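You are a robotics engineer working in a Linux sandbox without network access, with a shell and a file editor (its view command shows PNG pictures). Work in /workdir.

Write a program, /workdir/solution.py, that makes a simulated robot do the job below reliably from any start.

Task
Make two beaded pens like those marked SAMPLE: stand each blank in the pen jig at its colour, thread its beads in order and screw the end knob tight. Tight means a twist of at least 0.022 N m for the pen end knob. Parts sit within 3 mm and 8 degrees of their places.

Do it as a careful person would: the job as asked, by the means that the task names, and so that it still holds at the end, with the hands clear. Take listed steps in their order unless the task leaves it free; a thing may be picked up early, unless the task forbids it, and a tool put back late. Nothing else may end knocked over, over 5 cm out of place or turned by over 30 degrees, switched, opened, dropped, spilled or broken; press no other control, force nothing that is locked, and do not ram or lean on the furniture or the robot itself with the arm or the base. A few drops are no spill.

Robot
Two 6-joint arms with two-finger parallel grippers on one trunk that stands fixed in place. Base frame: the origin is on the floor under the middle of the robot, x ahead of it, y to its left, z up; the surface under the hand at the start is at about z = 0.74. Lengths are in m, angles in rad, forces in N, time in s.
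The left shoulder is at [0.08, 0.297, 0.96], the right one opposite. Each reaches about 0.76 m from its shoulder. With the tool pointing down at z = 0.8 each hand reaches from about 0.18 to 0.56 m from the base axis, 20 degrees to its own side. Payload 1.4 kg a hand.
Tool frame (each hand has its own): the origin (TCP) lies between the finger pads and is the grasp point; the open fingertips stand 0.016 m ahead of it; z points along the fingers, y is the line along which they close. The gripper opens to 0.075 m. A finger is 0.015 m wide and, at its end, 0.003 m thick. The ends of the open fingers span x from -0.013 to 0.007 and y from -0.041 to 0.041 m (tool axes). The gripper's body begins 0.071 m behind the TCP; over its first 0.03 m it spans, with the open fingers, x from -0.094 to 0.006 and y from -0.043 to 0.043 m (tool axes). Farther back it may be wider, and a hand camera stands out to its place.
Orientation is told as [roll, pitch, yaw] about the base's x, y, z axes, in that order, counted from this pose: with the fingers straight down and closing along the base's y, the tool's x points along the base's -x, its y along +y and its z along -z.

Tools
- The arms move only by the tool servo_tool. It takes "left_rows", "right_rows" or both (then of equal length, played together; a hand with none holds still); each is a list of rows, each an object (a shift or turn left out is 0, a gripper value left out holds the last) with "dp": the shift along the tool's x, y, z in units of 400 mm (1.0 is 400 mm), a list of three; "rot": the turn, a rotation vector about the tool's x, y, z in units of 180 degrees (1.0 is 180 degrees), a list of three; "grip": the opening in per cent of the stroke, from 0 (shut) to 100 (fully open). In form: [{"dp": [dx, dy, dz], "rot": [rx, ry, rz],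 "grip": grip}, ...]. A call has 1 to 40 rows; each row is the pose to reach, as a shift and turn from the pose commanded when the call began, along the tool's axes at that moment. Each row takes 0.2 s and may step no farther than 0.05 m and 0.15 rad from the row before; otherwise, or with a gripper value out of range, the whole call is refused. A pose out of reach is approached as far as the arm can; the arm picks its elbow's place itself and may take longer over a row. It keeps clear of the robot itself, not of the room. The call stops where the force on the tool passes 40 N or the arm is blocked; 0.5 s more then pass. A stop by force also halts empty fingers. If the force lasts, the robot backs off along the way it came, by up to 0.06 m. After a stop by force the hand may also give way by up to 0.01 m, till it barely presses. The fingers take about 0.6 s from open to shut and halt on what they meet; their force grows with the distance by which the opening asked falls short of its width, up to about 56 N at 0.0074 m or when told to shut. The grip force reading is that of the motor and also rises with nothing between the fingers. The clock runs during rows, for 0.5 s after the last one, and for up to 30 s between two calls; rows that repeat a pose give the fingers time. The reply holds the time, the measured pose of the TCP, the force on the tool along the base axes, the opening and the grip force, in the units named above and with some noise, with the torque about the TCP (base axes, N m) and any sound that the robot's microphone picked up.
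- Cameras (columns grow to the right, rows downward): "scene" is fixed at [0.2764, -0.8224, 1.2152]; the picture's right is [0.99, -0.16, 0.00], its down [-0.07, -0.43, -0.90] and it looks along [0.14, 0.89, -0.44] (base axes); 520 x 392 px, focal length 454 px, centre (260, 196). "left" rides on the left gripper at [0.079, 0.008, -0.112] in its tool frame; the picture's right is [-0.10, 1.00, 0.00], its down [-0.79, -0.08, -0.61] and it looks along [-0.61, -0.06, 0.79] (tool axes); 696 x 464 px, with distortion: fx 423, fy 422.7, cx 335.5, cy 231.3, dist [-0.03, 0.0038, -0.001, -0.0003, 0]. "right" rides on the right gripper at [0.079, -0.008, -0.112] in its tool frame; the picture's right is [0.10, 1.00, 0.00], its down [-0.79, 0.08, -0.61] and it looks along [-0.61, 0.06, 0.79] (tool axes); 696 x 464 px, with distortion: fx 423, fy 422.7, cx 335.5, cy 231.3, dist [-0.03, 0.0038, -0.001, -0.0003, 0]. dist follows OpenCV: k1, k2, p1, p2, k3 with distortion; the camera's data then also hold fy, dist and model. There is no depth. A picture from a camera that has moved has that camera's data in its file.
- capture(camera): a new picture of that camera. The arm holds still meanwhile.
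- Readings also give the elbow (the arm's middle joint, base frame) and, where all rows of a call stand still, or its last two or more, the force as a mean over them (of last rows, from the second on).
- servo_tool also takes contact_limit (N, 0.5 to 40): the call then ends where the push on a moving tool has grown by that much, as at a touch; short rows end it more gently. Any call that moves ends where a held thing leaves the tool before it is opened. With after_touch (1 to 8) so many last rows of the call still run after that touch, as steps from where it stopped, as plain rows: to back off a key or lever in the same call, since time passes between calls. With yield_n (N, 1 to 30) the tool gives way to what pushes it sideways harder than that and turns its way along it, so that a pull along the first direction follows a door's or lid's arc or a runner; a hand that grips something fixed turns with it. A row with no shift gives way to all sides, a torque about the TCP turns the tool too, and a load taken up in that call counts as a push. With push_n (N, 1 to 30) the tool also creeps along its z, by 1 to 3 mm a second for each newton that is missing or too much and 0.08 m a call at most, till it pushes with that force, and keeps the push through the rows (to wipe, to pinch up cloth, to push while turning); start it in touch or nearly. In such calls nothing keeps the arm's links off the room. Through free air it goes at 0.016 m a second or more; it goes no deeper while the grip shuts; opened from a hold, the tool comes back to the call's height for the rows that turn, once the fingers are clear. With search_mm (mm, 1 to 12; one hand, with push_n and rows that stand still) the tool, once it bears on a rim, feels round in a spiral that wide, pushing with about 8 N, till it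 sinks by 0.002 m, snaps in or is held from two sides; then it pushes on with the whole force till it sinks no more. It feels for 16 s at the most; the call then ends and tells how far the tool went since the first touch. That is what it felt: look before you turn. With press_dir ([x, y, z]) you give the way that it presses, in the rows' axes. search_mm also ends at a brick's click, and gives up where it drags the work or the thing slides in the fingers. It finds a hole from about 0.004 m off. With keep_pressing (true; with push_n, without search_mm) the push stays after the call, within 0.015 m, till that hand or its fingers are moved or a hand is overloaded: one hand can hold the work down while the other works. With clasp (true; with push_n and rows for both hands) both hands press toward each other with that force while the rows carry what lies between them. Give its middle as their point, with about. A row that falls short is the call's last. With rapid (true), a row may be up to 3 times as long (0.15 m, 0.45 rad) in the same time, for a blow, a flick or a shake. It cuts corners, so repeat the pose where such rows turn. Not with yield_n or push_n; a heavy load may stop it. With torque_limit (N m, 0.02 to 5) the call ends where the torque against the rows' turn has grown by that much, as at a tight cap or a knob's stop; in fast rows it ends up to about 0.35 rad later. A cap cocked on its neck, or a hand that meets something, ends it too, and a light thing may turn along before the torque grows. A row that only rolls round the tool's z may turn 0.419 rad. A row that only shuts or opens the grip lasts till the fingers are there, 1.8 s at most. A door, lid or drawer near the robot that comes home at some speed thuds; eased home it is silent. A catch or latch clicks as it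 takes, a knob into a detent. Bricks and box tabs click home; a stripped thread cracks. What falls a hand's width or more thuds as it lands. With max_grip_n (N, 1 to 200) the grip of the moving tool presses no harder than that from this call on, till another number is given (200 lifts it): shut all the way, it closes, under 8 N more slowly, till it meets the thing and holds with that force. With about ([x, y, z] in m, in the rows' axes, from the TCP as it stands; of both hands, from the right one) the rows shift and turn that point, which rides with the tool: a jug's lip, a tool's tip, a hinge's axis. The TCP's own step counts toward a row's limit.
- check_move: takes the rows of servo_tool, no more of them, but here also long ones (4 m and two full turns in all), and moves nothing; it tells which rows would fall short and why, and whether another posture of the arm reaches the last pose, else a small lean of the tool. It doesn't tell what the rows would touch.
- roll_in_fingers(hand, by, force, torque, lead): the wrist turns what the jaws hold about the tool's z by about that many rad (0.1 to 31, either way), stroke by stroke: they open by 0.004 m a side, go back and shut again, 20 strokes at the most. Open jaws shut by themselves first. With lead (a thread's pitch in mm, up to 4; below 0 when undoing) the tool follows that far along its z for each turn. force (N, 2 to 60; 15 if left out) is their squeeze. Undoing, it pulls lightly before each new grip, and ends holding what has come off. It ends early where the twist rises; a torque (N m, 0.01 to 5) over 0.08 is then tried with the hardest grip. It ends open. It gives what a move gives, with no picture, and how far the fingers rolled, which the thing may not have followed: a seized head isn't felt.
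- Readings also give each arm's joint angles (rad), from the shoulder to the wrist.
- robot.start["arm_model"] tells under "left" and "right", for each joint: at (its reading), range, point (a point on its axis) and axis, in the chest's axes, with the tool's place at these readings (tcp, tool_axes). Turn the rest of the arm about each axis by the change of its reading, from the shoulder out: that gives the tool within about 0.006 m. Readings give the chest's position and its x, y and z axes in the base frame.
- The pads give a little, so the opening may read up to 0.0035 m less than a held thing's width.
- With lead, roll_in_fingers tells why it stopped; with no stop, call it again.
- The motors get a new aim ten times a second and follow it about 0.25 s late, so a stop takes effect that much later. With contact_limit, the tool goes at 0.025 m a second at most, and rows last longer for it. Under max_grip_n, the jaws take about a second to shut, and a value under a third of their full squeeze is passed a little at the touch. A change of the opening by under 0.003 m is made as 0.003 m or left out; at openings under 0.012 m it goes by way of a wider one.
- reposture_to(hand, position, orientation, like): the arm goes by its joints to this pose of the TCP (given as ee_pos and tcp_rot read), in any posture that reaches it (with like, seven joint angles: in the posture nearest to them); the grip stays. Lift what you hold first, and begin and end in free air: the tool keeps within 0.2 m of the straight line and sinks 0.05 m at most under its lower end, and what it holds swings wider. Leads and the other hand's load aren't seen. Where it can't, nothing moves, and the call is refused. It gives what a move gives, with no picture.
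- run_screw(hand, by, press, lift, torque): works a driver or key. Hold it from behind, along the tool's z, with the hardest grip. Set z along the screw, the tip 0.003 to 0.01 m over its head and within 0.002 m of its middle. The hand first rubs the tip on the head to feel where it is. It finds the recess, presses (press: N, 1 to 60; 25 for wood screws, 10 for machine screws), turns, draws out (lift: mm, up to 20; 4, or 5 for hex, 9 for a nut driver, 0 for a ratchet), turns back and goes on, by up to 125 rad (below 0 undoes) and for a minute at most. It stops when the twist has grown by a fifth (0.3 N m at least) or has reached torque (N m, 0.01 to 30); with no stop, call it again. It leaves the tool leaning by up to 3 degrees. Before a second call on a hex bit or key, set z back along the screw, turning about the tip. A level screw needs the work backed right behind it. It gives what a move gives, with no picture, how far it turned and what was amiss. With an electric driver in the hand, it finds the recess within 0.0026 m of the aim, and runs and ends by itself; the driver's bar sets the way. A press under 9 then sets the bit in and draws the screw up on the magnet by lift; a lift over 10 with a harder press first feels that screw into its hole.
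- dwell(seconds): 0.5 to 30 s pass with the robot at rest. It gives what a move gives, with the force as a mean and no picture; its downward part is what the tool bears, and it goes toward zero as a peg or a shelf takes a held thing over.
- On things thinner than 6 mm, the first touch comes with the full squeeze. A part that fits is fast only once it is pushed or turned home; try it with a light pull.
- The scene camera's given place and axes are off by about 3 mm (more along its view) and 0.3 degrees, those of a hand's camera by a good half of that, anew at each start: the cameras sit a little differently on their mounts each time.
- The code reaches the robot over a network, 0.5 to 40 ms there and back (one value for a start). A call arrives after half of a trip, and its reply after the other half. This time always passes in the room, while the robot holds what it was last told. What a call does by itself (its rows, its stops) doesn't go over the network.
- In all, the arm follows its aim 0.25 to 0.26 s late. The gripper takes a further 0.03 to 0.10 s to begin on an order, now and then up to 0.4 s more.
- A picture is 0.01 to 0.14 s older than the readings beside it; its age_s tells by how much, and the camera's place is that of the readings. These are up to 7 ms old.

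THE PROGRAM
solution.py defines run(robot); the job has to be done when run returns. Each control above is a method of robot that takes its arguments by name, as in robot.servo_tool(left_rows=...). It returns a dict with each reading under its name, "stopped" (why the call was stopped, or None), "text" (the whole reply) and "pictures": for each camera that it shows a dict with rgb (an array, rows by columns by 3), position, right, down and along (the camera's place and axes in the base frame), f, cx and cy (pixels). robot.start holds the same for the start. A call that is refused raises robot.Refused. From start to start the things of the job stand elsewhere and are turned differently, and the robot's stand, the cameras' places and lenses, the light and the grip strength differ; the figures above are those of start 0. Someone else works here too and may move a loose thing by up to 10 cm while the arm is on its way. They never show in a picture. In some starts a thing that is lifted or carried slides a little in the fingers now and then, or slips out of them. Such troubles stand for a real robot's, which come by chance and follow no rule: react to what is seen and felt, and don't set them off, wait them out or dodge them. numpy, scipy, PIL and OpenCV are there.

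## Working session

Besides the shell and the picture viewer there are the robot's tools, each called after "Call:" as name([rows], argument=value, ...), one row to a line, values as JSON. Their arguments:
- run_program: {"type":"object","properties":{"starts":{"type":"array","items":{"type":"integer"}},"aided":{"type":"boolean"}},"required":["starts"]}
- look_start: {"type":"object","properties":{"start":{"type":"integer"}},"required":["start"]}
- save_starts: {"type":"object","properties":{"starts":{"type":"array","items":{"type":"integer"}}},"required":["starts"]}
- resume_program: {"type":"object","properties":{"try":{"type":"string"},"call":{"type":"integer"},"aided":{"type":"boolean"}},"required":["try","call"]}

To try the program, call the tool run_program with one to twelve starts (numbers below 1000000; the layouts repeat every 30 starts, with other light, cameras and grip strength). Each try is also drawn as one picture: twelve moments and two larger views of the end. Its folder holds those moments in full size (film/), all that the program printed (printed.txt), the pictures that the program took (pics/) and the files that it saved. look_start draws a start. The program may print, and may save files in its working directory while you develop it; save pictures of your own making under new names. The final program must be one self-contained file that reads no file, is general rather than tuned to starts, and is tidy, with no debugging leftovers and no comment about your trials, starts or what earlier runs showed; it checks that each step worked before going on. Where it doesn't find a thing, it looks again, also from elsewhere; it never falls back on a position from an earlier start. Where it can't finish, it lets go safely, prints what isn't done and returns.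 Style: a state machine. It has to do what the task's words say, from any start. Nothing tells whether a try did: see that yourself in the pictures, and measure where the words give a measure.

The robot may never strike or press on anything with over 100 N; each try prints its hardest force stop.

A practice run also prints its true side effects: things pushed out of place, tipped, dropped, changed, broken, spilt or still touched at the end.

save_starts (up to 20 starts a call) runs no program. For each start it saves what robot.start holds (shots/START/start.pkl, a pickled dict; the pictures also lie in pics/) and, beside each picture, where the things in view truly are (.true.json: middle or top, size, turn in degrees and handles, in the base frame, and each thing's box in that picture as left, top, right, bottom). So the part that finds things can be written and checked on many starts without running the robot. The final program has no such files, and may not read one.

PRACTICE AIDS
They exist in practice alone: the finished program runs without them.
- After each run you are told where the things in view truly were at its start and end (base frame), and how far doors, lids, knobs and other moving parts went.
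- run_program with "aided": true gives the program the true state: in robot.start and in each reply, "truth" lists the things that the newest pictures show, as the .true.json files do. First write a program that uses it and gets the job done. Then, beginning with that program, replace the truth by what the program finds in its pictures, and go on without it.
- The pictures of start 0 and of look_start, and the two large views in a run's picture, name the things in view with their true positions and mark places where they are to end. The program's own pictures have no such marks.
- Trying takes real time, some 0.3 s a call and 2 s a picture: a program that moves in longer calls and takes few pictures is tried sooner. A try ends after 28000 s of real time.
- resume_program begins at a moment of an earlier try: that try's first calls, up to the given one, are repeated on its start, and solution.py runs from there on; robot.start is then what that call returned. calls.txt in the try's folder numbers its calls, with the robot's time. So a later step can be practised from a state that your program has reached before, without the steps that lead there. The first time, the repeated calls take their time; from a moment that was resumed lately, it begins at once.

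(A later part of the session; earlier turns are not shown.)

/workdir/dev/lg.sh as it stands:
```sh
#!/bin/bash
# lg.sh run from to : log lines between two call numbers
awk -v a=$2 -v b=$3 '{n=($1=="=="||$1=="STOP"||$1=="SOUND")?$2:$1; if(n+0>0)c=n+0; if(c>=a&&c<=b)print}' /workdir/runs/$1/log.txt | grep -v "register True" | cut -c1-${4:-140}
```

Call:
run_program(starts=[59,73,84,85,81,66,71,75,80,87], aided=true)

```text
start 59: the program ran to its end; ended at 1378 s after 1138 calls; force stops 0; side effects: none; picture: runs/052_start59/film.png
truly, at the start (base frame, m): pink pen blank middle [0.698, 0.137, 0.827], turned -112.0 degrees; cream ball bead middle [0.459, -0.181, 0.756], turned -89.0 degrees; gold spacer bead middle [0.412, -0.227, 0.752], turned -89.0 degrees; red book bead middle [0.57, 0.277, 0.759], turned -88.0 degrees; gold spacer bead middle [0.543, -0.014, 0.75], turned 16.0 degrees; pink ball bead middle [0.463, 0.22, 0.748], turned 135.0 degrees; teal pen blank middle [0.72, 0.192, 0.827], turned -112.0 degrees; purple cube bead middle [0.572, 0.231, 0.755], turned -88.0 degrees; yellow daisy bead middle [0.46, -0.227, 0.753], turned -89.0 degrees; white barrel bead middle [0.438, -0.006, 0.75], turned -120.0 degrees; gold spacer bead middle [0.41, -0.135, 0.752], turned -89.0 degrees; green ball bead middle [0.546, 0.178, 0.756], turned -52.0 degrees; pen end knob middle [0.568, 0.323, 0.756], turned -88.0 degrees; pen end knob middle [0.524, 0.229, 0.756], turned -88.0 degrees; flower cup middle [0.303, -0.605, 0.77], turned -90.0 degrees; blue ball bead middle [0.52, 0.321, 0.756], turned -88.0 degrees
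truly, at the end (base frame, m): pink pen blank middle [0.547, 0.096, 0.828], turned -140.0 degrees; cream ball bead middle [0.547, 0.095, 0.842], turned -90.0 degrees; gold spacer bead middle [0.546, 0.096, 0.884], turned -57.0 degrees; red book bead middle [0.546, 0.096, 0.869], turned -126.0 degrees; gold spacer bead middle [0.543, -0.014, 0.75], turned 16.0 degrees; pink ball bead middle [0.546, 0.096, 0.896], turned 107.0 degrees; teal pen blank middle [0.547, 0.025, 0.828], turned -101.0 degrees; purple cube bead middle [0.546, 0.024, 0.841], turned -122.0 degrees; yellow daisy bead middle [0.545, 0.024, 0.854], turned -95.0 degrees; white barrel bead middle [0.546, 0.025, 0.869], turned -109.0 degrees; gold spacer bead middle [0.547, 0.096, 0.854], turned -71.0 degrees; green ball bead middle [0.544, 0.179, 0.756], turned -52.0 degrees; pen end knob middle [0.568, 0.324, 0.756], turned -88.0 degrees; pen end knob middle [0.546, 0.097, 0.916], turned 177.0 degrees; orange cube bead middle [0.41, -0.179, 0.755], turned -89.0 degrees; blue ball bead middle [0.52, 0.322, 0.756], turned -88.0 degrees
inspect: no gold spacer is in view
inspect: no gold spacer is in view
inspect: no gold spacer is in view
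inspect: no gold spacer is in view
inspect: no gold spacer is in view
SUM calls 1138 t 1378 real 1533 pens {'pink': 6, 'teal': 3} tight {'pink'} setbacks ["643:inspect('teal', 3)", "743:inspect('teal', 3)", "823:inspect('teal', 3)", "915:inspect('teal', 3)", "995:inspect('teal', 3)"]

start 73: the program ran to its end; ended at 987 s after 816 calls; force stops 0; side effects: none; picture: runs/052_start73/film.png
truly, at the start (base frame, m): pink pen blank middle [0.672, 0.008, 0.827], turned -122.0 degrees; cream ball bead middle [0.415, -0.303, 0.756], turned -95.0 degrees; gold spacer bead middle [0.363, -0.344, 0.752], turned -95.0 degrees; red book bead middle [0.436, 0.011, 0.746], turned -72.0 degrees; gold spacer bead middle [0.593, -0.208, 0.744], turned 89.0 degrees; pink ball bead middle [0.484, -0.004, 0.748], turned 105.0 degrees; teal pen blank middle [0.704, 0.058, 0.827], turned -122.0 degrees; purple cube bead middle [0.631, -0.092, 0.747], turned 8.0 degrees; yellow daisy bead middle [0.42, -0.509, 0.745], turned -28.0 degrees; white barrel bead middle [0.437, -0.155, 0.75], turned -6.0 degrees; gold spacer bead middle [0.371, -0.253, 0.752], turned -95.0 degrees; green ball bead middle [0.573, -0.035, 0.748], turned 143.0 degrees; pen end knob middle [0.486, 0.07, 0.748], turned 117.0 degrees; pen end knob middle [0.336, -0.044, 0.756], turned -94.0 degrees; blue ball bead middle [0.344, 0.048, 0.756], turned -94.0 degrees; orange cube bead middle [0.367, -0.299, 0.755], turned -95.0 degrees
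truly, at the end (base frame, m): pink pen blank middle [0.497, -0.104, 0.828], turned -127.0 degrees; cream ball bead middle [0.497, -0.104, 0.842], turned -76.0 degrees; gold spacer bead middle [0.5, -0.173, 0.884], turned -118.0 degrees; red book bead middle [0.495, -0.104, 0.869], turned -136.0 degrees; gold spacer bead middle [0.495, -0.104, 0.884], turned 102.0 degrees; pink ball bead middle [0.495, -0.104, 0.896], turned 97.0 degrees; teal pen blank middle [0.499, -0.174, 0.828], turned -103.0 degrees; purple cube bead middle [0.499, -0.174, 0.842], turned 23.0 degrees; yellow daisy bead middle [0.499, -0.174, 0.854], turned 16.0 degrees; white barrel bead middle [0.5, -0.173, 0.869], turned 6.0 degrees; gold spacer bead middle [0.497, -0.105, 0.854], turned -82.0 degrees; green ball bead middle [0.501, -0.173, 0.896], turned 138.0 degrees; pen end knob middle [0.501, -0.174, 0.916], turned 37.0 degrees; pen end knob middle [0.495, -0.104, 0.915], turned 111.0 degrees; orange cube bead middle [0.367, -0.299, 0.755], turned -95.0 degrees; bead board middle [0.393, -0.278, 0.746], turned -95.0 degrees

SUM calls 816 t 987 real 1181 pens {'pink': 6, 'teal': 6} tight {'teal', 'pink'} setbacks ["77:set_down('teal', 0)"]

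start 84: the program ran to its end; ended at 966 s after 822 calls; force stops 0; side effects: none; picture: runs/052_start84/film.png
truly, at the start (base frame, m): pink pen blank middle [0.641, -0.109, 0.827], turned -92.0 degrees; cream ball bead middle [0.504, -0.375, 0.756], turned -102.0 degrees; gold spacer bead middle [0.391, -0.3, 0.744], turned 131.0 degrees; red book bead middle [0.513, 0.099, 0.759], turned 42.0 degrees; gold spacer bead middle [0.569, -0.165, 0.744], turned 87.0 degrees; pink ball bead middle [0.368, -0.082, 0.748], turned -159.0 degrees; teal pen blank middle [0.643, -0.049, 0.827], turned -92.0 degrees; purple cube bead middle [0.516, 0.031, 0.755], turned 162.0 degrees; yellow daisy bead middle [0.494, -0.42, 0.753], turned -102.0 degrees; white barrel bead middle [0.383, -0.226, 0.75], turned -166.0 degrees; gold spacer bead middle [0.484, -0.271, 0.752], turned -6.0 degrees; green ball bead middle [0.402, -0.128, 0.748], turned -148.0 degrees; pen end knob middle [0.465, 0.147, 0.756], turned 109.0 degrees; pen end knob middle [0.449, 0.041, 0.756], turned -134.0 degrees; orange cube bead middle [0.457, -0.365, 0.755], turned -102.0 degrees; letter r block middle [0.453, 0.355, 0.752], turned -85.0 degrees
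truly, at the end (base frame, m): pink pen blank middle [0.497, -0.106, 0.828], turned -90.0 degrees; cream ball bead middle [0.497, -0.106, 0.842], turned -69.0 degrees; gold spacer bead middle [0.496, -0.178, 0.884], turned 151.0 degrees; red book bead middle [0.497, -0.106, 0.869], turned 24.0 degrees; gold spacer bead middle [0.497, -0.106, 0.884], turned 119.0 degrees; pink ball bead middle [0.497, -0.107, 0.896], turned -176.0 degrees; teal pen blank middle [0.497, -0.176, 0.828], turned -121.0 degrees; purple cube bead middle [0.497, -0.177, 0.841], turned -171.0 degrees; yellow daisy bead middle [0.496, -0.176, 0.854], turned -64.0 degrees; white barrel bead middle [0.496, -0.177, 0.869], turned -154.0 degrees; gold spacer bead middle [0.497, -0.106, 0.854], turned -64.0 degrees; green ball bead middle [0.495, -0.178, 0.896], turned -146.0 degrees; pen end knob middle [0.495, -0.178, 0.916], turned 25.0 degrees; pen end knob middle [0.496, -0.107, 0.915], turned 94.0 degrees; letter l block middle [0.453, 0.295, 0.752], turned -94.0 degrees; letter r block middle [0.453, 0.355, 0.752], turned -85.0 degrees

SUM calls 822 t 966 real 1193 pens {'pink': 6, 'teal': 6} tight {'pink', 'teal'} setbacks []

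start 85: the program ran to its end; ended at 1103 s after 936 calls; force stops 0; side effects: none; picture: runs/052_start85/film.png
truly, at the start (base frame, m): pink pen blank middle [0.642, 0.125, 0.827], turned -113.0 degrees; cream ball bead middle [0.515, -0.197, 0.756], turned -73.0 degrees; gold spacer bead middle [0.477, -0.238, 0.752], turned 112.0 degrees; red book bead middle [0.58, 0.287, 0.751], turned 74.0 degrees; gold spacer bead middle [0.615, 0.058, 0.744], turned 39.0 degrees; pink ball bead middle [0.355, 0.189, 0.748], turned -87.0 degrees; teal pen blank middle [0.666, 0.18, 0.827], turned -113.0 degrees; purple cube bead middle [0.57, 0.184, 0.747], turned 131.0 degrees; yellow daisy bead middle [0.585, -0.343, 0.745], turned 162.0 degrees; white barrel bead middle [0.369, 0.021, 0.75], turned 160.0 degrees; gold spacer bead middle [0.472, -0.156, 0.752], turned 89.0 degrees; green ball bead middle [0.507, 0.201, 0.756], turned -90.0 degrees; pen end knob middle [0.685, 0.313, 0.748], turned 149.0 degrees; pen end knob middle [0.459, 0.247, 0.756], turned -90.0 degrees; blue ball bead middle [0.459, 0.339, 0.756], turned -90.0 degrees; bead board middle [0.483, 0.27, 0.746], turned -90.0 degrees
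truly, at the end (base frame, m): pink pen blank middle [0.497, 0.095, 0.828], turned -121.0 degrees; cream ball bead middle [0.496, 0.095, 0.842], turned -43.0 degrees; gold spacer bead middle [0.496, 0.027, 0.884], turned -150.0 degrees; red book bead middle [0.496, 0.095, 0.869], turned 63.0 degrees; gold spacer bead middle [0.496, 0.095, 0.884], turned 24.0 degrees; pink ball bead middle [0.496, 0.095, 0.896], turned -107.0 degrees; teal pen blank middle [0.497, 0.026, 0.828], turned -106.0 degrees; purple cube bead middle [0.497, 0.026, 0.842], turned 145.0 degrees; yellow daisy bead middle [0.496, 0.026, 0.854], turned -163.0 degrees; white barrel bead middle [0.496, 0.026, 0.869], turned 167.0 degrees; gold spacer bead middle [0.497, 0.095, 0.854], turned 116.0 degrees; green ball bead middle [0.495, 0.027, 0.896], turned -78.0 degrees; pen end knob middle [0.495, 0.027, 0.916], turned 41.0 degrees; pen end knob middle [0.496, 0.095, 0.916], turned 172.0 degrees; blue ball bead middle [0.459, 0.339, 0.756], turned -90.0 degrees; letter f block middle [0.453, 0.435, 0.752], turned -95.0 degrees
inspect: the pink ball is no longer where it was
SUM calls 936 t 1103 real 1320 pens {'pink': 6, 'teal': 6} tight {'pink', 'teal'} setbacks ["355:inspect('pink', 4)"]

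start 81: the program ran to its end; ended at 1004 s after 836 calls; force stops 0; side effects: none; picture: runs/052_start81/film.png
truly, at the start (base frame, m): pink pen blank middle [0.635, 0.149, 0.827], turned -75.0 degrees; cream ball bead middle [0.51, -0.311, 0.756], turned -164.0 degrees; gold spacer bead middle [0.438, -0.333, 0.752], turned -91.0 degrees; red book bead middle [0.473, 0.21, 0.759], turned -89.0 degrees; gold spacer bead middle [0.554, -0.119, 0.744], turned 170.0 degrees; pink ball bead middle [0.432, 0.028, 0.748], turned 168.0 degrees; teal pen blank middle [0.619, 0.207, 0.827], turned -75.0 degrees; purple cube bead middle [0.473, 0.164, 0.755], turned -89.0 degrees; yellow daisy bead middle [0.577, -0.303, 0.745], turned -137.0 degrees; white barrel bead middle [0.434, -0.134, 0.75], turned 31.0 degrees; gold spacer bead middle [0.441, -0.241, 0.752], turned -91.0 degrees; green ball bead middle [0.587, 0.048, 0.748], turned 111.0 degrees; pen end knob middle [0.472, 0.256, 0.756], turned -89.0 degrees; pen end knob middle [0.405, 0.142, 0.756], turned -27.0 degrees; orange cube bead middle [0.439, -0.287, 0.755], turned -91.0 degrees; blue ball bead middle [0.424, 0.256, 0.756], turned -89.0 degrees
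truly, at the end (base frame, m): pink pen blank middle [0.497, -0.006, 0.828], turned -127.0 degrees; cream ball bead middle [0.496, -0.007, 0.842], turned -162.0 degrees; gold spacer bead middle [0.495, -0.078, 0.884], turned -155.0 degrees; red book bead middle [0.495, -0.007, 0.869], turned -129.0 degrees; gold spacer bead middle [0.495, -0.007, 0.884], turned -145.0 degrees; pink ball bead middle [0.495, -0.008, 0.896], turned 175.0 degrees; teal pen blank middle [0.497, -0.076, 0.828], turned -103.0 degrees; purple cube bead middle [0.496, -0.076, 0.841], turned -141.0 degrees; yellow daisy bead middle [0.496, -0.077, 0.854], turned -154.0 degrees; white barrel bead middle [0.495, -0.077, 0.869], turned -7.0 degrees; gold spacer bead middle [0.496, -0.007, 0.854], turned -65.0 degrees; green ball bead middle [0.495, -0.078, 0.896], turned 67.0 degrees; pen end knob middle [0.494, -0.078, 0.916], turned 101.0 degrees; pen end knob middle [0.495, -0.008, 0.915], turned -155.0 degrees; blue ball bead middle [0.423, 0.256, 0.756], turned -89.0 degrees; orange cube bead middle [0.439, -0.287, 0.755], turned -91.0 degrees

SUM calls 836 t 1004 real 1259 pens {'pink': 6, 'teal': 6} tight {'teal', 'pink'} setbacks []

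start 66: the program ran to its end; ended at 1037 s after 897 calls; force stops 0; side effects: none; picture: runs/052_start66/film.png
truly, at the start (base frame, m): pink pen blank middle [0.695, -0.084, 0.827], turned -76.0 degrees; cream ball bead middle [0.588, -0.38, 0.748], turned -10.0 degrees; gold spacer bead middle [0.388, -0.445, 0.752], turned -100.0 degrees; red book bead middle [0.538, 0.093, 0.749], turned 160.0 degrees; gold spacer bead middle [0.399, -0.149, 0.744], turned 86.0 degrees; pink ball bead middle [0.322, -0.098, 0.748], turned 62.0 degrees; teal pen blank middle [0.68, -0.026, 0.827], turned -76.0 degrees; purple cube bead middle [0.592, -0.03, 0.747], turned -79.0 degrees; yellow daisy bead middle [0.539, -0.484, 0.745], turned -133.0 degrees; white barrel bead middle [0.334, -0.228, 0.75], turned -78.0 degrees; gold spacer bead middle [0.43, -0.353, 0.752], turned 29.0 degrees; green ball bead middle [0.518, -0.002, 0.756], turned 116.0 degrees; pen end knob middle [0.492, 0.135, 0.756], turned -88.0 degrees; pen end knob middle [0.472, 0.015, 0.756], turned 148.0 degrees; orange cube bead middle [0.396, -0.4, 0.755], turned -100.0 degrees; bead board middle [0.423, -0.381, 0.746], turned -100.0 degrees
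truly, at the end (base frame, m): pink pen blank middle [0.497, -0.106, 0.828], turned -80.0 degrees; cream ball bead middle [0.497, -0.106, 0.842], turned 15.0 degrees; gold spacer bead middle [0.496, -0.176, 0.884], turned -124.0 degrees; red book bead middle [0.496, -0.106, 0.869], turned 11.0 degrees; gold spacer bead middle [0.496, -0.106, 0.854], turned 85.0 degrees; pink ball bead middle [0.496, -0.106, 0.896], turned 40.0 degrees; teal pen blank middle [0.497, -0.175, 0.828], turned -84.0 degrees; purple cube bead middle [0.497, -0.175, 0.842], turned -75.0 degrees; yellow daisy bead middle [0.496, -0.175, 0.854], turned -98.0 degrees; white barrel bead middle [0.496, -0.176, 0.869], turned -72.0 degrees; gold spacer bead middle [0.496, -0.107, 0.884], turned 57.0 degrees; green ball bead middle [0.495, -0.176, 0.896], turned 84.0 degrees; pen end knob middle [0.495, -0.176, 0.916], turned -174.0 degrees; pen end knob middle [0.495, -0.106, 0.915], turned 1.0 degrees; orange cube bead middle [0.395, -0.4, 0.755], turned -100.0 degrees; bead board middle [0.423, -0.381, 0.746], turned -100.0 degrees

SUM calls 897 t 1036 real 1267 pens {'pink': 6, 'teal': 6} tight {'teal', 'pink'} setbacks ["255:set_down('pink', 2)"]

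start 71: the program ran to its end; ended at 1191 s after 1013 calls; force stops 0; side effects: none; picture: runs/052_start71/film.png
truly, at the start (base frame, m): pink pen blank middle [0.6, -0.01, 0.827], turned -107.0 degrees; cream ball bead middle [0.471, -0.28, 0.749], turned 45.0 degrees; gold spacer bead middle [0.368, -0.286, 0.752], turned -119.0 degrees; red book bead middle [0.43, 0.18, 0.749], turned -166.0 degrees; gold spacer bead middle [0.552, -0.155, 0.744], turned -173.0 degrees; pink ball bead middle [0.521, 0.101, 0.748], turned -95.0 degrees; teal pen blank middle [0.617, 0.048, 0.827], turned -107.0 degrees; purple cube bead middle [0.469, 0.092, 0.747], turned -75.0 degrees; yellow daisy bead middle [0.546, -0.257, 0.745], turned 81.0 degrees; white barrel bead middle [0.445, -0.184, 0.758], turned -15.0 degrees; gold spacer bead middle [0.413, -0.206, 0.752], turned -119.0 degrees; green ball bead middle [0.532, 0.045, 0.748], turned 25.0 degrees; pen end knob middle [0.387, 0.231, 0.756], turned -84.0 degrees; pen end knob middle [0.349, 0.134, 0.756], turned -84.0 degrees; blue ball bead middle [0.339, 0.226, 0.756], turned -84.0 degrees; bead board middle [0.37, 0.16, 0.746], turned -84.0 degrees
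truly, at the end (base frame, m): pink pen blank middle [0.497, -0.005, 0.828], turned -129.0 degrees; cream ball bead middle [0.496, -0.005, 0.842], turned 96.0 degrees; gold spacer bead middle [0.495, -0.074, 0.884], turned -119.0 degrees; red book bead middle [0.496, -0.005, 0.869], turned -65.0 degrees; gold spacer bead middle [0.496, -0.005, 0.854], turned 166.0 degrees; pink ball bead middle [0.495, -0.005, 0.896], turned -137.0 degrees; teal pen blank middle [0.497, -0.074, 0.828], turned -128.0 degrees; purple cube bead middle [0.496, -0.074, 0.841], turned -75.0 degrees; yellow daisy bead middle [0.496, -0.074, 0.854], turned 88.0 degrees; white barrel bead middle [0.496, -0.074, 0.869], turned -17.0 degrees; gold spacer bead middle [0.495, -0.005, 0.884], turned -136.0 degrees; green ball bead middle [0.495, -0.074, 0.896], turned 72.0 degrees; pen end knob middle [0.495, -0.074, 0.916], turned 177.0 degrees; pen end knob middle [0.495, -0.005, 0.916], turned 108.0 degrees; blue ball bead middle [0.338, 0.222, 0.756], turned -83.0 degrees; orange cube bead middle [0.389, -0.245, 0.755], turned -119.0 degrees
thread: the cream ball does not go on the rod
SUM calls 1013 t 1190 real 1424 pens {'pink': 6, 'teal': 6} tight {'pink', 'teal'} setbacks ["166:thread('pink', 0)"]

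start 75: the program ran to its end; ended at 941 s after 794 calls; force stops 0; side effects: none; picture: runs/052_start75/film.png
truly, at the start (base frame, m): pink pen blank middle [0.651, 0.131, 0.827], turned -74.0 degrees; cream ball bead middle [0.533, -0.099, 0.748], turned -9.0 degrees; gold spacer bead middle [0.386, -0.283, 0.752], turned -91.0 degrees; red book bead middle [0.554, 0.204, 0.751], turned 157.0 degrees; gold spacer bead middle [0.626, -0.025, 0.744], turned -12.0 degrees; pink ball bead middle [0.317, 0.021, 0.748], turned 30.0 degrees; teal pen blank middle [0.635, 0.189, 0.827], turned -74.0 degrees; purple cube bead middle [0.516, 0.192, 0.755], turned -166.0 degrees; yellow daisy bead middle [0.434, -0.284, 0.753], turned -91.0 degrees; white barrel bead middle [0.375, -0.001, 0.75], turned 53.0 degrees; gold spacer bead middle [0.388, -0.191, 0.752], turned -91.0 degrees; green ball bead middle [0.652, 0.031, 0.748], turned -92.0 degrees; pen end knob middle [0.495, 0.302, 0.756], turned 147.0 degrees; pen end knob middle [0.458, 0.202, 0.756], turned -90.0 degrees; blue ball bead middle [0.458, 0.294, 0.756], turned -90.0 degrees; bead board middle [0.482, 0.225, 0.746], turned -90.0 degrees
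truly, at the end (base frame, m): pink pen blank middle [0.497, 0.044, 0.828], turned -115.0 degrees; cream ball bead middle [0.497, 0.045, 0.842], turned 7.0 degrees; gold spacer bead middle [0.496, 0.044, 0.884], turned -105.0 degrees; red book bead middle [0.497, 0.044, 0.869], turned 145.0 degrees; gold spacer bead middle [0.497, -0.027, 0.884], turned -27.0 degrees; pink ball bead middle [0.496, 0.045, 0.896], turned 57.0 degrees; teal pen blank middle [0.497, -0.026, 0.828], turned -82.0 degrees; purple cube bead middle [0.497, -0.026, 0.842], turned 127.0 degrees; yellow daisy bead middle [0.497, -0.027, 0.854], turned -66.0 degrees; white barrel bead middle [0.497, -0.027, 0.869], turned 22.0 degrees; gold spacer bead middle [0.497, 0.044, 0.854], turned -73.0 degrees; green ball bead middle [0.496, -0.027, 0.896], turned -116.0 degrees; pen end knob middle [0.496, -0.028, 0.916], turned 107.0 degrees; pen end knob middle [0.496, 0.044, 0.915], turned 127.0 degrees; orange cube bead middle [0.386, -0.238, 0.755], turned -91.0 degrees; blue ball bead middle [0.458, 0.294, 0.756], turned -90.0 degrees

SUM calls 794 t 941 real 1168 pens {'pink': 6, 'teal': 6} tight {'pink', 'teal'} setbacks []

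start 80: the program ran to its end; ended at 1329 s after 1091 calls; force stops 0; side effects: none; picture: runs/052_start80/film.png
truly, at the start (base frame, m): pink pen blank middle [0.635, 0.07, 0.827], turned -90.0 degrees; cream ball bead middle [0.55, -0.309, 0.748], turned -61.0 degrees; gold spacer bead middle [0.461, -0.394, 0.748], turned 113.0 degrees; red book bead middle [0.423, 0.124, 0.759], turned -119.0 degrees; gold spacer bead middle [0.495, -0.227, 0.752], turned -86.0 degrees; pink ball bead middle [0.37, -0.08, 0.748], turned -83.0 degrees; teal pen blank middle [0.635, 0.13, 0.827], turned -90.0 degrees; purple cube bead middle [0.49, 0.11, 0.747], turned -168.0 degrees; yellow daisy bead middle [0.533, -0.464, 0.745], turned 8.0 degrees; white barrel bead middle [0.313, -0.224, 0.75], turned -180.0 degrees; gold spacer bead middle [0.482, -0.274, 0.752], turned 59.0 degrees; green ball bead middle [0.621, -0.077, 0.748], turned 40.0 degrees; pen end knob middle [0.532, 0.187, 0.748], turned -87.0 degrees; pen end knob middle [0.324, 0.078, 0.756], turned -112.0 degrees; blue ball bead middle [0.383, 0.196, 0.756], turned -120.0 degrees; bead board middle [0.37, 0.124, 0.746], turned -120.0 degrees
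truly, at the end (base frame, m): pink pen blank middle [0.497, -0.055, 0.828], turned -79.0 degrees; cream ball bead middle [0.496, -0.055, 0.842], turned -22.0 degrees; gold spacer bead middle [0.495, -0.054, 0.884], turned -158.0 degrees; red book bead middle [0.495, -0.054, 0.869], turned -146.0 degrees; gold spacer bead middle [0.495, -0.054, 0.854], turned 0.0 degrees; pink ball bead middle [0.495, -0.054, 0.896], turned -42.0 degrees; teal pen blank middle [0.498, -0.125, 0.828], turned -122.0 degrees; purple cube bead middle [0.499, -0.124, 0.841], turned -167.0 degrees; yellow daisy bead middle [0.498, -0.124, 0.854], turned 45.0 degrees; white barrel bead middle [0.498, -0.124, 0.869], turned 166.0 degrees; gold spacer bead middle [0.498, -0.124, 0.884], turned 73.0 degrees; green ball bead middle [0.498, -0.124, 0.896], turned 17.0 degrees; pen end knob middle [0.498, -0.125, 0.916], turned 26.0 degrees; pen end knob middle [0.494, -0.054, 0.916], turned 166.0 degrees; blue ball bead middle [0.383, 0.196, 0.756], turned -120.0 degrees; letter l block middle [0.453, 0.345, 0.752], turned -94.0 degrees
inspect: the gold spacer is no longer where it was
pick: the end knob is no longer where it was
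pick: the end knob is no longer where it was
SUM calls 1091 t 1329 real 1553 pens {'pink': 6, 'teal': 6} tight {'pink', 'teal'} setbacks ["324:inspect('pink', 3)", "841:pick('teal', 5)", "910:pick('teal', 5)", "992:set_down('teal', 5)"]

start 87: the program ran to its end; ended at 1425 s after 1241 calls; force stops 0; side effects: none; picture: runs/052_start87/film.png
truly, at the start (base frame, m): pink pen blank middle [0.677, 0.014, 0.827], turned -63.0 degrees; cream ball bead middle [0.583, -0.277, 0.748], turned 33.0 degrees; gold spacer bead middle [0.395, -0.488, 0.744], turned 44.0 degrees; red book bead middle [0.486, 0.131, 0.759], turned -83.0 degrees; gold spacer bead middle [0.507, -0.281, 0.752], turned -90.0 degrees; pink ball bead middle [0.443, -0.031, 0.748], turned 22.0 degrees; teal pen blank middle [0.649, 0.068, 0.827], turned -63.0 degrees; purple cube bead middle [0.51, 0.081, 0.755], turned 71.0 degrees; yellow daisy bead middle [0.565, -0.468, 0.745], turned 10.0 degrees; white barrel bead middle [0.344, -0.299, 0.75], turned -156.0 degrees; gold spacer bead middle [0.483, -0.325, 0.752], turned -9.0 degrees; green ball bead middle [0.582, -0.091, 0.748], turned -16.0 degrees; pen end knob middle [0.491, 0.18, 0.756], turned -152.0 degrees; pen end knob middle [0.452, 0.071, 0.756], turned -77.0 degrees; blue ball bead middle [0.433, 0.171, 0.756], turned -83.0 degrees; letter f block middle [0.453, 0.235, 0.752], turned -95.0 degrees
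truly, at the end (base frame, m): pink pen blank middle [0.499, -0.104, 0.828], turned -56.0 degrees; cream ball bead middle [0.5, -0.103, 0.842], turned 59.0 degrees; gold spacer bead middle [0.501, -0.102, 0.884], turned 99.0 degrees; red book bead middle [0.501, -0.102, 0.869], turned -132.0 degrees; gold spacer bead middle [0.5, -0.102, 0.854], turned -3.0 degrees; pink ball bead middle [0.482, -0.112, 0.799], turned 177.0 degrees; teal pen blank middle [0.498, -0.175, 0.828], turned -84.0 degrees; purple cube bead middle [0.498, -0.175, 0.841], turned 53.0 degrees; yellow daisy bead middle [0.499, -0.174, 0.854], turned 39.0 degrees; white barrel bead middle [0.498, -0.174, 0.869], turned -133.0 degrees; gold spacer bead middle [0.498, -0.174, 0.884], turned -1.0 degrees; green ball bead middle [0.498, -0.174, 0.896], turned -73.0 degrees; pen end knob middle [0.492, 0.178, 0.756], turned -151.0 degrees; pen end knob middle [0.498, -0.174, 0.916], turned -171.0 degrees; letter r block middle [0.453, 0.355, 0.752], turned -85.0 degrees; letter l block middle [0.453, 0.295, 0.752], turned -94.0 degrees
inspect: the gold spacer is no longer where it was
thread: the pink ball is not on its place
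inspect: no pink ball is in view
inspect: no pink ball is in view
inspect: no pink ball is in view
inspect: no pink ball is in view
SUM calls 1241 t 1425 real 1657 pens {'pink': 4, 'teal': 6} tight {'teal'} setbacks ["302:inspect('pink', 3)", "734:thread('pink', 4)", "916:inspect('pink', 4)", "972:inspect('pink', 4)", "1028:inspect('pink', 4)", "1084:inspect('pink', 4)"]
```

```bash
cd /workdir; sh dev/lg.sh 052_start87 675 760 150 | grep -v " locate "; rm -f tmp/a.png; python dev/ov.py 6 follow_held,find_tip 052_start87:700-750
```

```text
   677 settle n6 miss[-0.2  0.  -1.4]
   679 follow_held n2 q2.42 seen0.68 loc[ 4.2  0.2 14.8] tilt0.1 e[ 2.7  0.6 -1.7] T0
   679 find_tip q1.54 d[ 0.3 -1.8  0. ] at[ 503.2 -104.3  907.2] foot[-0.4  1.9  2. ]
   683 settle n4 miss[-0.4  0.4 -0.4]
   685 follow_held n2 q2.46 seen0.68 loc[ 4.2  0.2 14.8] tilt0.2 e[ 2.8  1.  -1.7] T0
   685 find_tip q1.35 d[ 0.2 -0.6  0. ] at[ 503.3 -104.9  907.2] foot[-0.5  0.9  3.1]
   689 settle n4 miss[0.5 0.2 0.4]
   691 follow_held n2 q2.46 seen0.68 loc[ 4.2  0.2 14.8] tilt0.1 e[ 2.8  0.3 -1.9] T0
   691 find_tip q1.42 d[ 0.8 -0.9  0. ] at[ 504.1 -105.8  907.2] foot[-0.3  1.1  3.9]
   694 follow_held n2 q1.95 seen0.68 loc[ 4.1  0.2 14.7] tilt1.0 e[ 2.9 -0.2 -2.1] T1
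   694 find_tip q1.34 d[2.1 1.1 0. ] at[ 506.2 -104.7  907.2] foot[ 0.8  1.6 -0.3]
   696 settle n1 miss[-0.1  1.3  2.8]
   698 follow_held n2 q2.35 seen0.68 loc[ 4.1  0.3 14.8] tilt0.1 e[ 3.1  0.5 -2. ] T0
   698 find_tip q1.49 d[-0.9  3.8 -3.3] at[ 503.2 -102.   906.7] foot[ 0.8 -2.5 16.3]
   703 settle n5 miss[ 0.4  0.1 -1.5]
   705 follow_held n2 q2.43 seen0.68 loc[ 4.1  0.2 14.8] tilt0.2 e[ 2.8  1.5 -2.3] T0
   705 find_tip q1.58 d[0.2 0.7 0. ] at[ 503.4 -101.3  906.7] foot[ 1.4 -0.2  2. ]
   708 follow_held n2 q1.71 seen0.68 loc[ 4.2  0.3 14.6] tilt0.2 e[ 2.6  1.1 -2.5] T0
   708 find_tip q1.42 d[-0.6 -0.7  0. ] at[ 502.8 -102.   906.7] foot[ 0.7  0.  -7.1]
   713 shows_part pink 3 True
== 713 inspect ('pink', 4) t815 real974
== 721 pick ('pink', 4) t832 real992
   grasp right 30/25 g14 z1>24/25
   725 follow_loose d[-0.3  0.9 -0.2] e[-0.8 -0.6  0.8] T0
   726 settle n1 miss[ 0.2 -0.1  4.9]
   727 follow_loose d[-0.1  0.8 -1.1] e[-0.6 -0.7 -0.2] T0
   729 settle n2 miss[0.5 0.4 0.6]
   730 follow_loose d[ 0.   0.3 -1.4] e[-0.6 -0.3 -1.6] T0
   732 grip 16.8 F14.6 z750.1
   734 follow_held n1 q2.70 seen0.61 loc[ 2.3  0.2 11.8] tilt0.5 e[ 0.1  0.6 -0.1] T0
== 734 thread ('pink', 4) t844 real1003
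   740 settle n1 miss[-0.2 -0.1  3.1]
   742 follow_held n2 q2.29 seen0.64 loc[ 2.2  0.3 11.9] tilt0.2 e[ 0.9 -0.  -0.9] T0
   742 find_tip q1.55 d[ 3.8  3.6 -2.1] at[ 501.8 -102.4  907.9] foot[-3.9 -3.6 18.1]
   749 settle n7 miss[ 0.5 -0.6 -0.1]
   751 follow_held n2 q2.42 seen0.61 loc[ 2.3  0.1 11.7] tilt0.2 e[ 1.5 -0.2 -0.7] T0
   751 find_tip q1.56 d[-0.6 -3.1  0. ] at[ 501.3 -105.5  907.9] foot[1.1 2.2 3.5]
   758 settle n7 miss[0.3 0.3 0.6]
   760 follow_held n2 q2.29 seen0.64 loc[ 2.3  0.3 11.6] tilt0.2 e[ 0.5 -0.  -1. ] T0
   760 find_tip q1.46 d[-0.8 -1.4  0. ] at[ 500.4 -106.9  907.9] foot[1.1 1.9 4.2]
```

View /workdir/tmp/a.png

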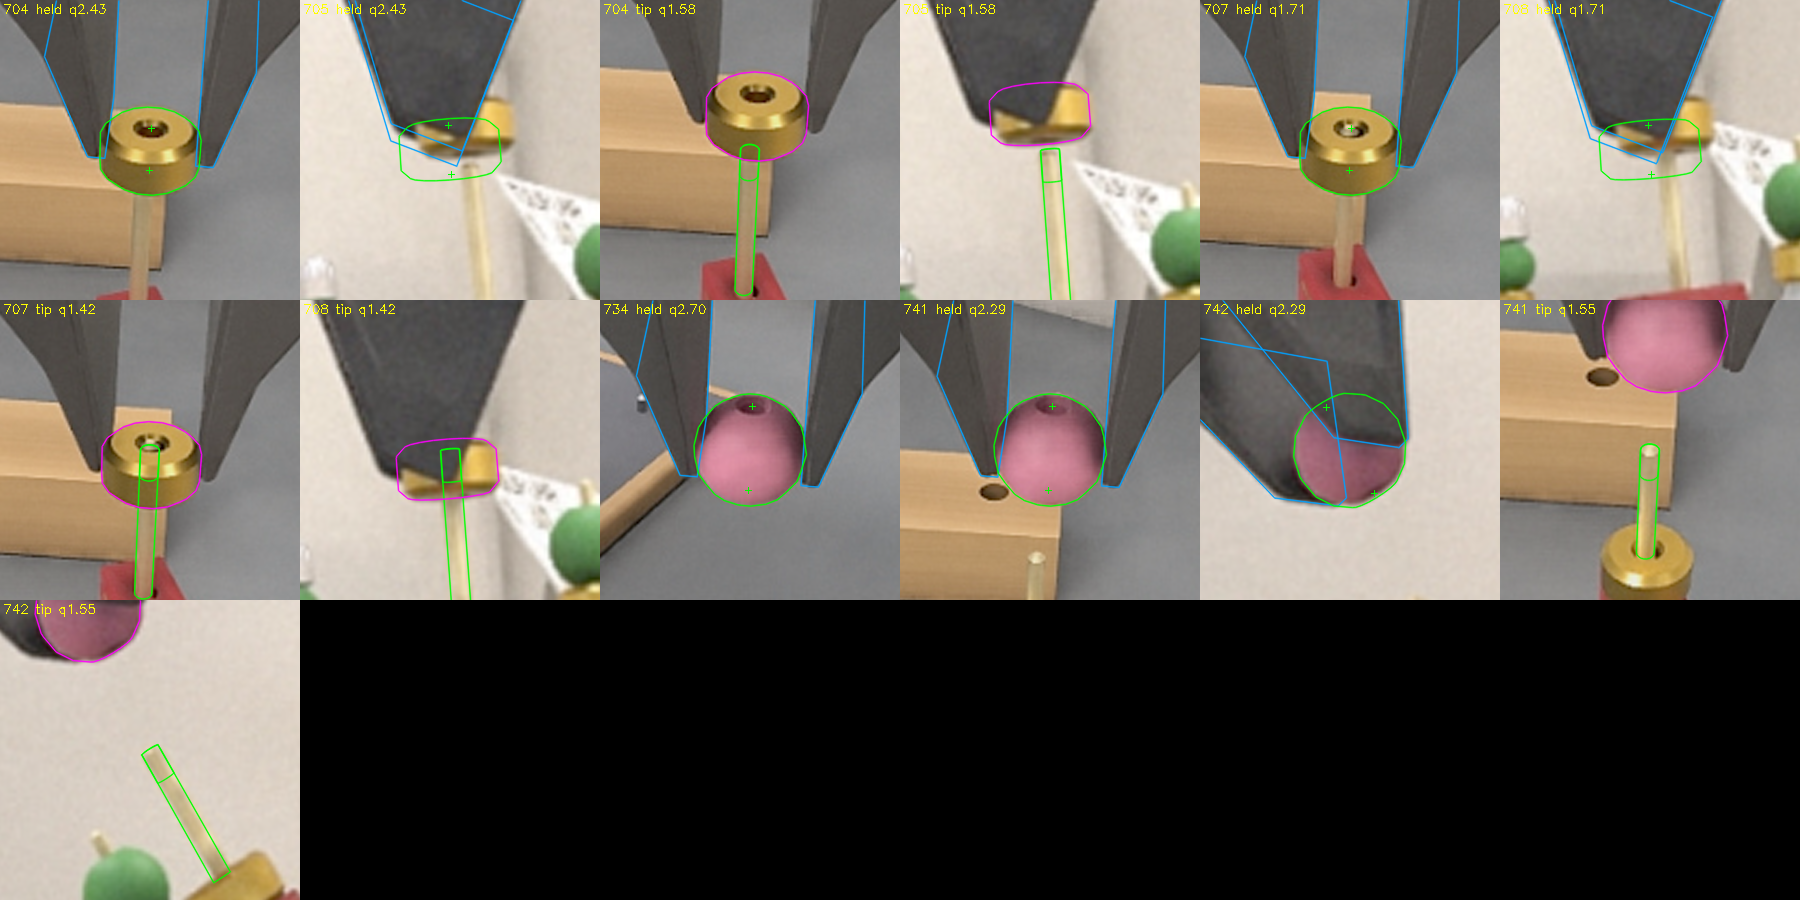

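```bash
cd /workdir; ls; wc -l src/*; sh dev/lg.sh 052_start87 730 830 220
```

```text
dev
pics
runs
shots
solution.py
src
src_bak_038
src_bak_039
src_bak_040
src_bak_043
src_bak_049
src_bak_051
start0
tmp
    36 src/00_head.py
   101 src/10_geom.py
   235 src/20_arm.py
   337 src/30_rig.py
   134 src/40_calib.py
   288 src/50_parts.py
   388 src/60_scene.py
   277 src/70_plan.py
   140 src/75_look.py
   631 src/80_job.py
  2567 total
   730 follow_loose d[ 0.   0.3 -1.4] e[-0.6 -0.3 -1.6] T0
   732 grip 16.8 F14.6 z750.1
   734 follow_held n1 q2.70 seen0.61 loc[ 2.3  0.2 11.8] tilt0.5 e[ 0.1  0.6 -0.1] T0
== 734 thread ('pink', 4) t844 real1003
   740 settle n1 miss[-0.2 -0.1  3.1]
   742 follow_held n2 q2.29 seen0.64 loc[ 2.2  0.3 11.9] tilt0.2 e[ 0.9 -0.  -0.9] T0
   742 find_tip q1.55 d[ 3.8  3.6 -2.1] at[ 501.8 -102.4  907.9] foot[-3.9 -3.6 18.1]
   749 settle n7 miss[ 0.5 -0.6 -0.1]
   751 follow_held n2 q2.42 seen0.61 loc[ 2.3  0.1 11.7] tilt0.2 e[ 1.5 -0.2 -0.7] T0
   751 find_tip q1.56 d[-0.6 -3.1  0. ] at[ 501.3 -105.5  907.9] foot[1.1 2.2 3.5]
   758 settle n7 miss[0.3 0.3 0.6]
   760 follow_held n2 q2.29 seen0.64 loc[ 2.3  0.3 11.6] tilt0.2 e[ 0.5 -0.  -1. ] T0
   760 find_tip q1.46 d[-0.8 -1.4  0. ] at[ 500.4 -106.9  907.9] foot[1.1 1.9 4.2]
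   764 settle n4 miss[0.2 0.3 0.3]
   766 follow_held n2 q2.29 seen0.63 loc[ 2.3  0.3 11.6] tilt0.2 e[ 1.6 -0.5 -0.3] T0
   766 find_tip q1.55 d[-0.4 -1.2  0. ] at[ 500.  -108.1  907.9] foot[0.5 1.7 3.8]
   769 follow_held n2 q2.08 seen0.61 loc[ 2.3 -0.  11.5] tilt1.1 e[ 1.6 -0.8 -1. ] T1
   769 find_tip q1.52 d[1.7 0.3 0. ] at[ 501.7 -107.8  907.9] foot[1.9 2.1 0.1]
   771 settle n1 miss[-0.2  0.6  0.9]
   773 follow_held n2 q2.35 seen0.62 loc[ 2.3  0.2 11.6] tilt0.1 e[ 0.8 -0.4 -1.2] T0
   773 find_tip q1.51 d[ 1.6  5.3 -1.6] at[ 501.6 -102.9  908.4] foot[-1.8 -4.5 13.3]
   778 settle n5 miss[ 0.1 -0.   0. ]
   780 follow_held n2 q2.34 seen0.62 loc[ 2.3  0.2 11.6] tilt0.1 e[ 0.7  0.1 -1.1] T0
   780 find_tip q1.54 d[-1.2 -2.6  0. ] at[ 500.4 -105.5  908.4] foot[1.3 2.5 3.6]
   783 settle n3 miss[-0.5  0.1 -0.3]
   785 follow_held n2 q2.33 seen0.63 loc[ 2.3  0.2 11.6] tilt0.1 e[ 1.  -0.4 -0.4] T0
   785 find_tip q1.56 d[-0.6 -2.   0. ] at[ 499.8 -107.4  908.4] foot[0.2 2.1 3.2]
   788 settle n3 miss[-0.1  0.  -0.3]
   790 follow_held n2 q2.30 seen0.64 loc[ 2.3  0.3 11.6] tilt0.0 e[ 1.6 -0.3 -1.4] T0
   790 find_tip q1.54 d[ 0.1 -0.9  0. ] at[ 499.9 -108.3  908.4] foot[-0.3  1.   3.2]
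   793 follow_held n2 q2.10 seen0.61 loc[ 2.4  0.  11.5] tilt0.7 e[ 1.2 -0.1 -1.6] T1
   793 find_tip q1.46 d[1.  0.5 0. ] at[ 500.9 -107.9  908.4] foot[ 1.3  0.8 -1.9]
   795 settle n1 miss[-0.6 -0.5  0.4]
   797 follow_held n2 q2.40 seen0.62 loc[ 2.3  0.1 11.6] tilt0.3 e[ 1.3 -0.8 -1.3] T0
   797 find_tip q1.49 d[ 2.   6.2 -1.7] at[ 501.9 -102.1  908.3] foot[-2.5 -6.6 13.4]
   805 settle n8 miss[1.3 0.7 1.8]
   807 follow_held n2 q2.28 seen0.64 loc[ 2.2  0.2 11.7] tilt0.6 e[ 0.4  0.2 -1.4] T1
   807 find_tip q1.56 d[-1.2 -2.6  0. ] at[ 500.7 -104.8  908.3] foot[3.8 4.  5.3]
   812 settle n5 miss[-0.8  0.1 -0.1]
   814 follow_held n2 q2.32 seen0.62 loc[ 2.3  0.2 11.6] tilt0.1 e[ 1.1 -0.2 -1.3] T0
   814 find_tip q1.55 d[-0.5 -1.6  0. ] at[ 500.3 -106.4  908.3] foot[0.8 2.2 3.4]
   819 settle n5 miss[-0.2  0.4  0. ]
   821 follow_held n2 q2.29 seen0.63 loc[ 2.3  0.2 11.6] tilt0.1 e[ 1.1 -0.4 -1.2] T0
   821 find_tip q1.61 d[-0.2 -0.8  0. ] at[ 500.  -107.2  908.3] foot[1.1 1.7 3.6]
   824 follow_held n2 q2.11 seen0.60 loc[ 2.3 -0.  11.5] tilt1.1 e[ 0.7 -0.3 -1. ] T1
   824 find_tip q1.60 d[ 1.2 -0.   0. ] at[ 501.2 -107.2  908.3] foot[ 3.7  3.  -0.2]
   826 settle n1 miss[-0.1  0.9  0.9]
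   828 follow_held n2 q2.33 seen0.62 loc[ 2.3  0.2 11.6] tilt0.3 e[ 0.9 -0.  -0.8] T0
   828 find_tip q1.57 d[-0.3  0.5 -1.4] at[ 499.8 -106.7  908.6] foot[ 0.2  0.7 13.5]
```

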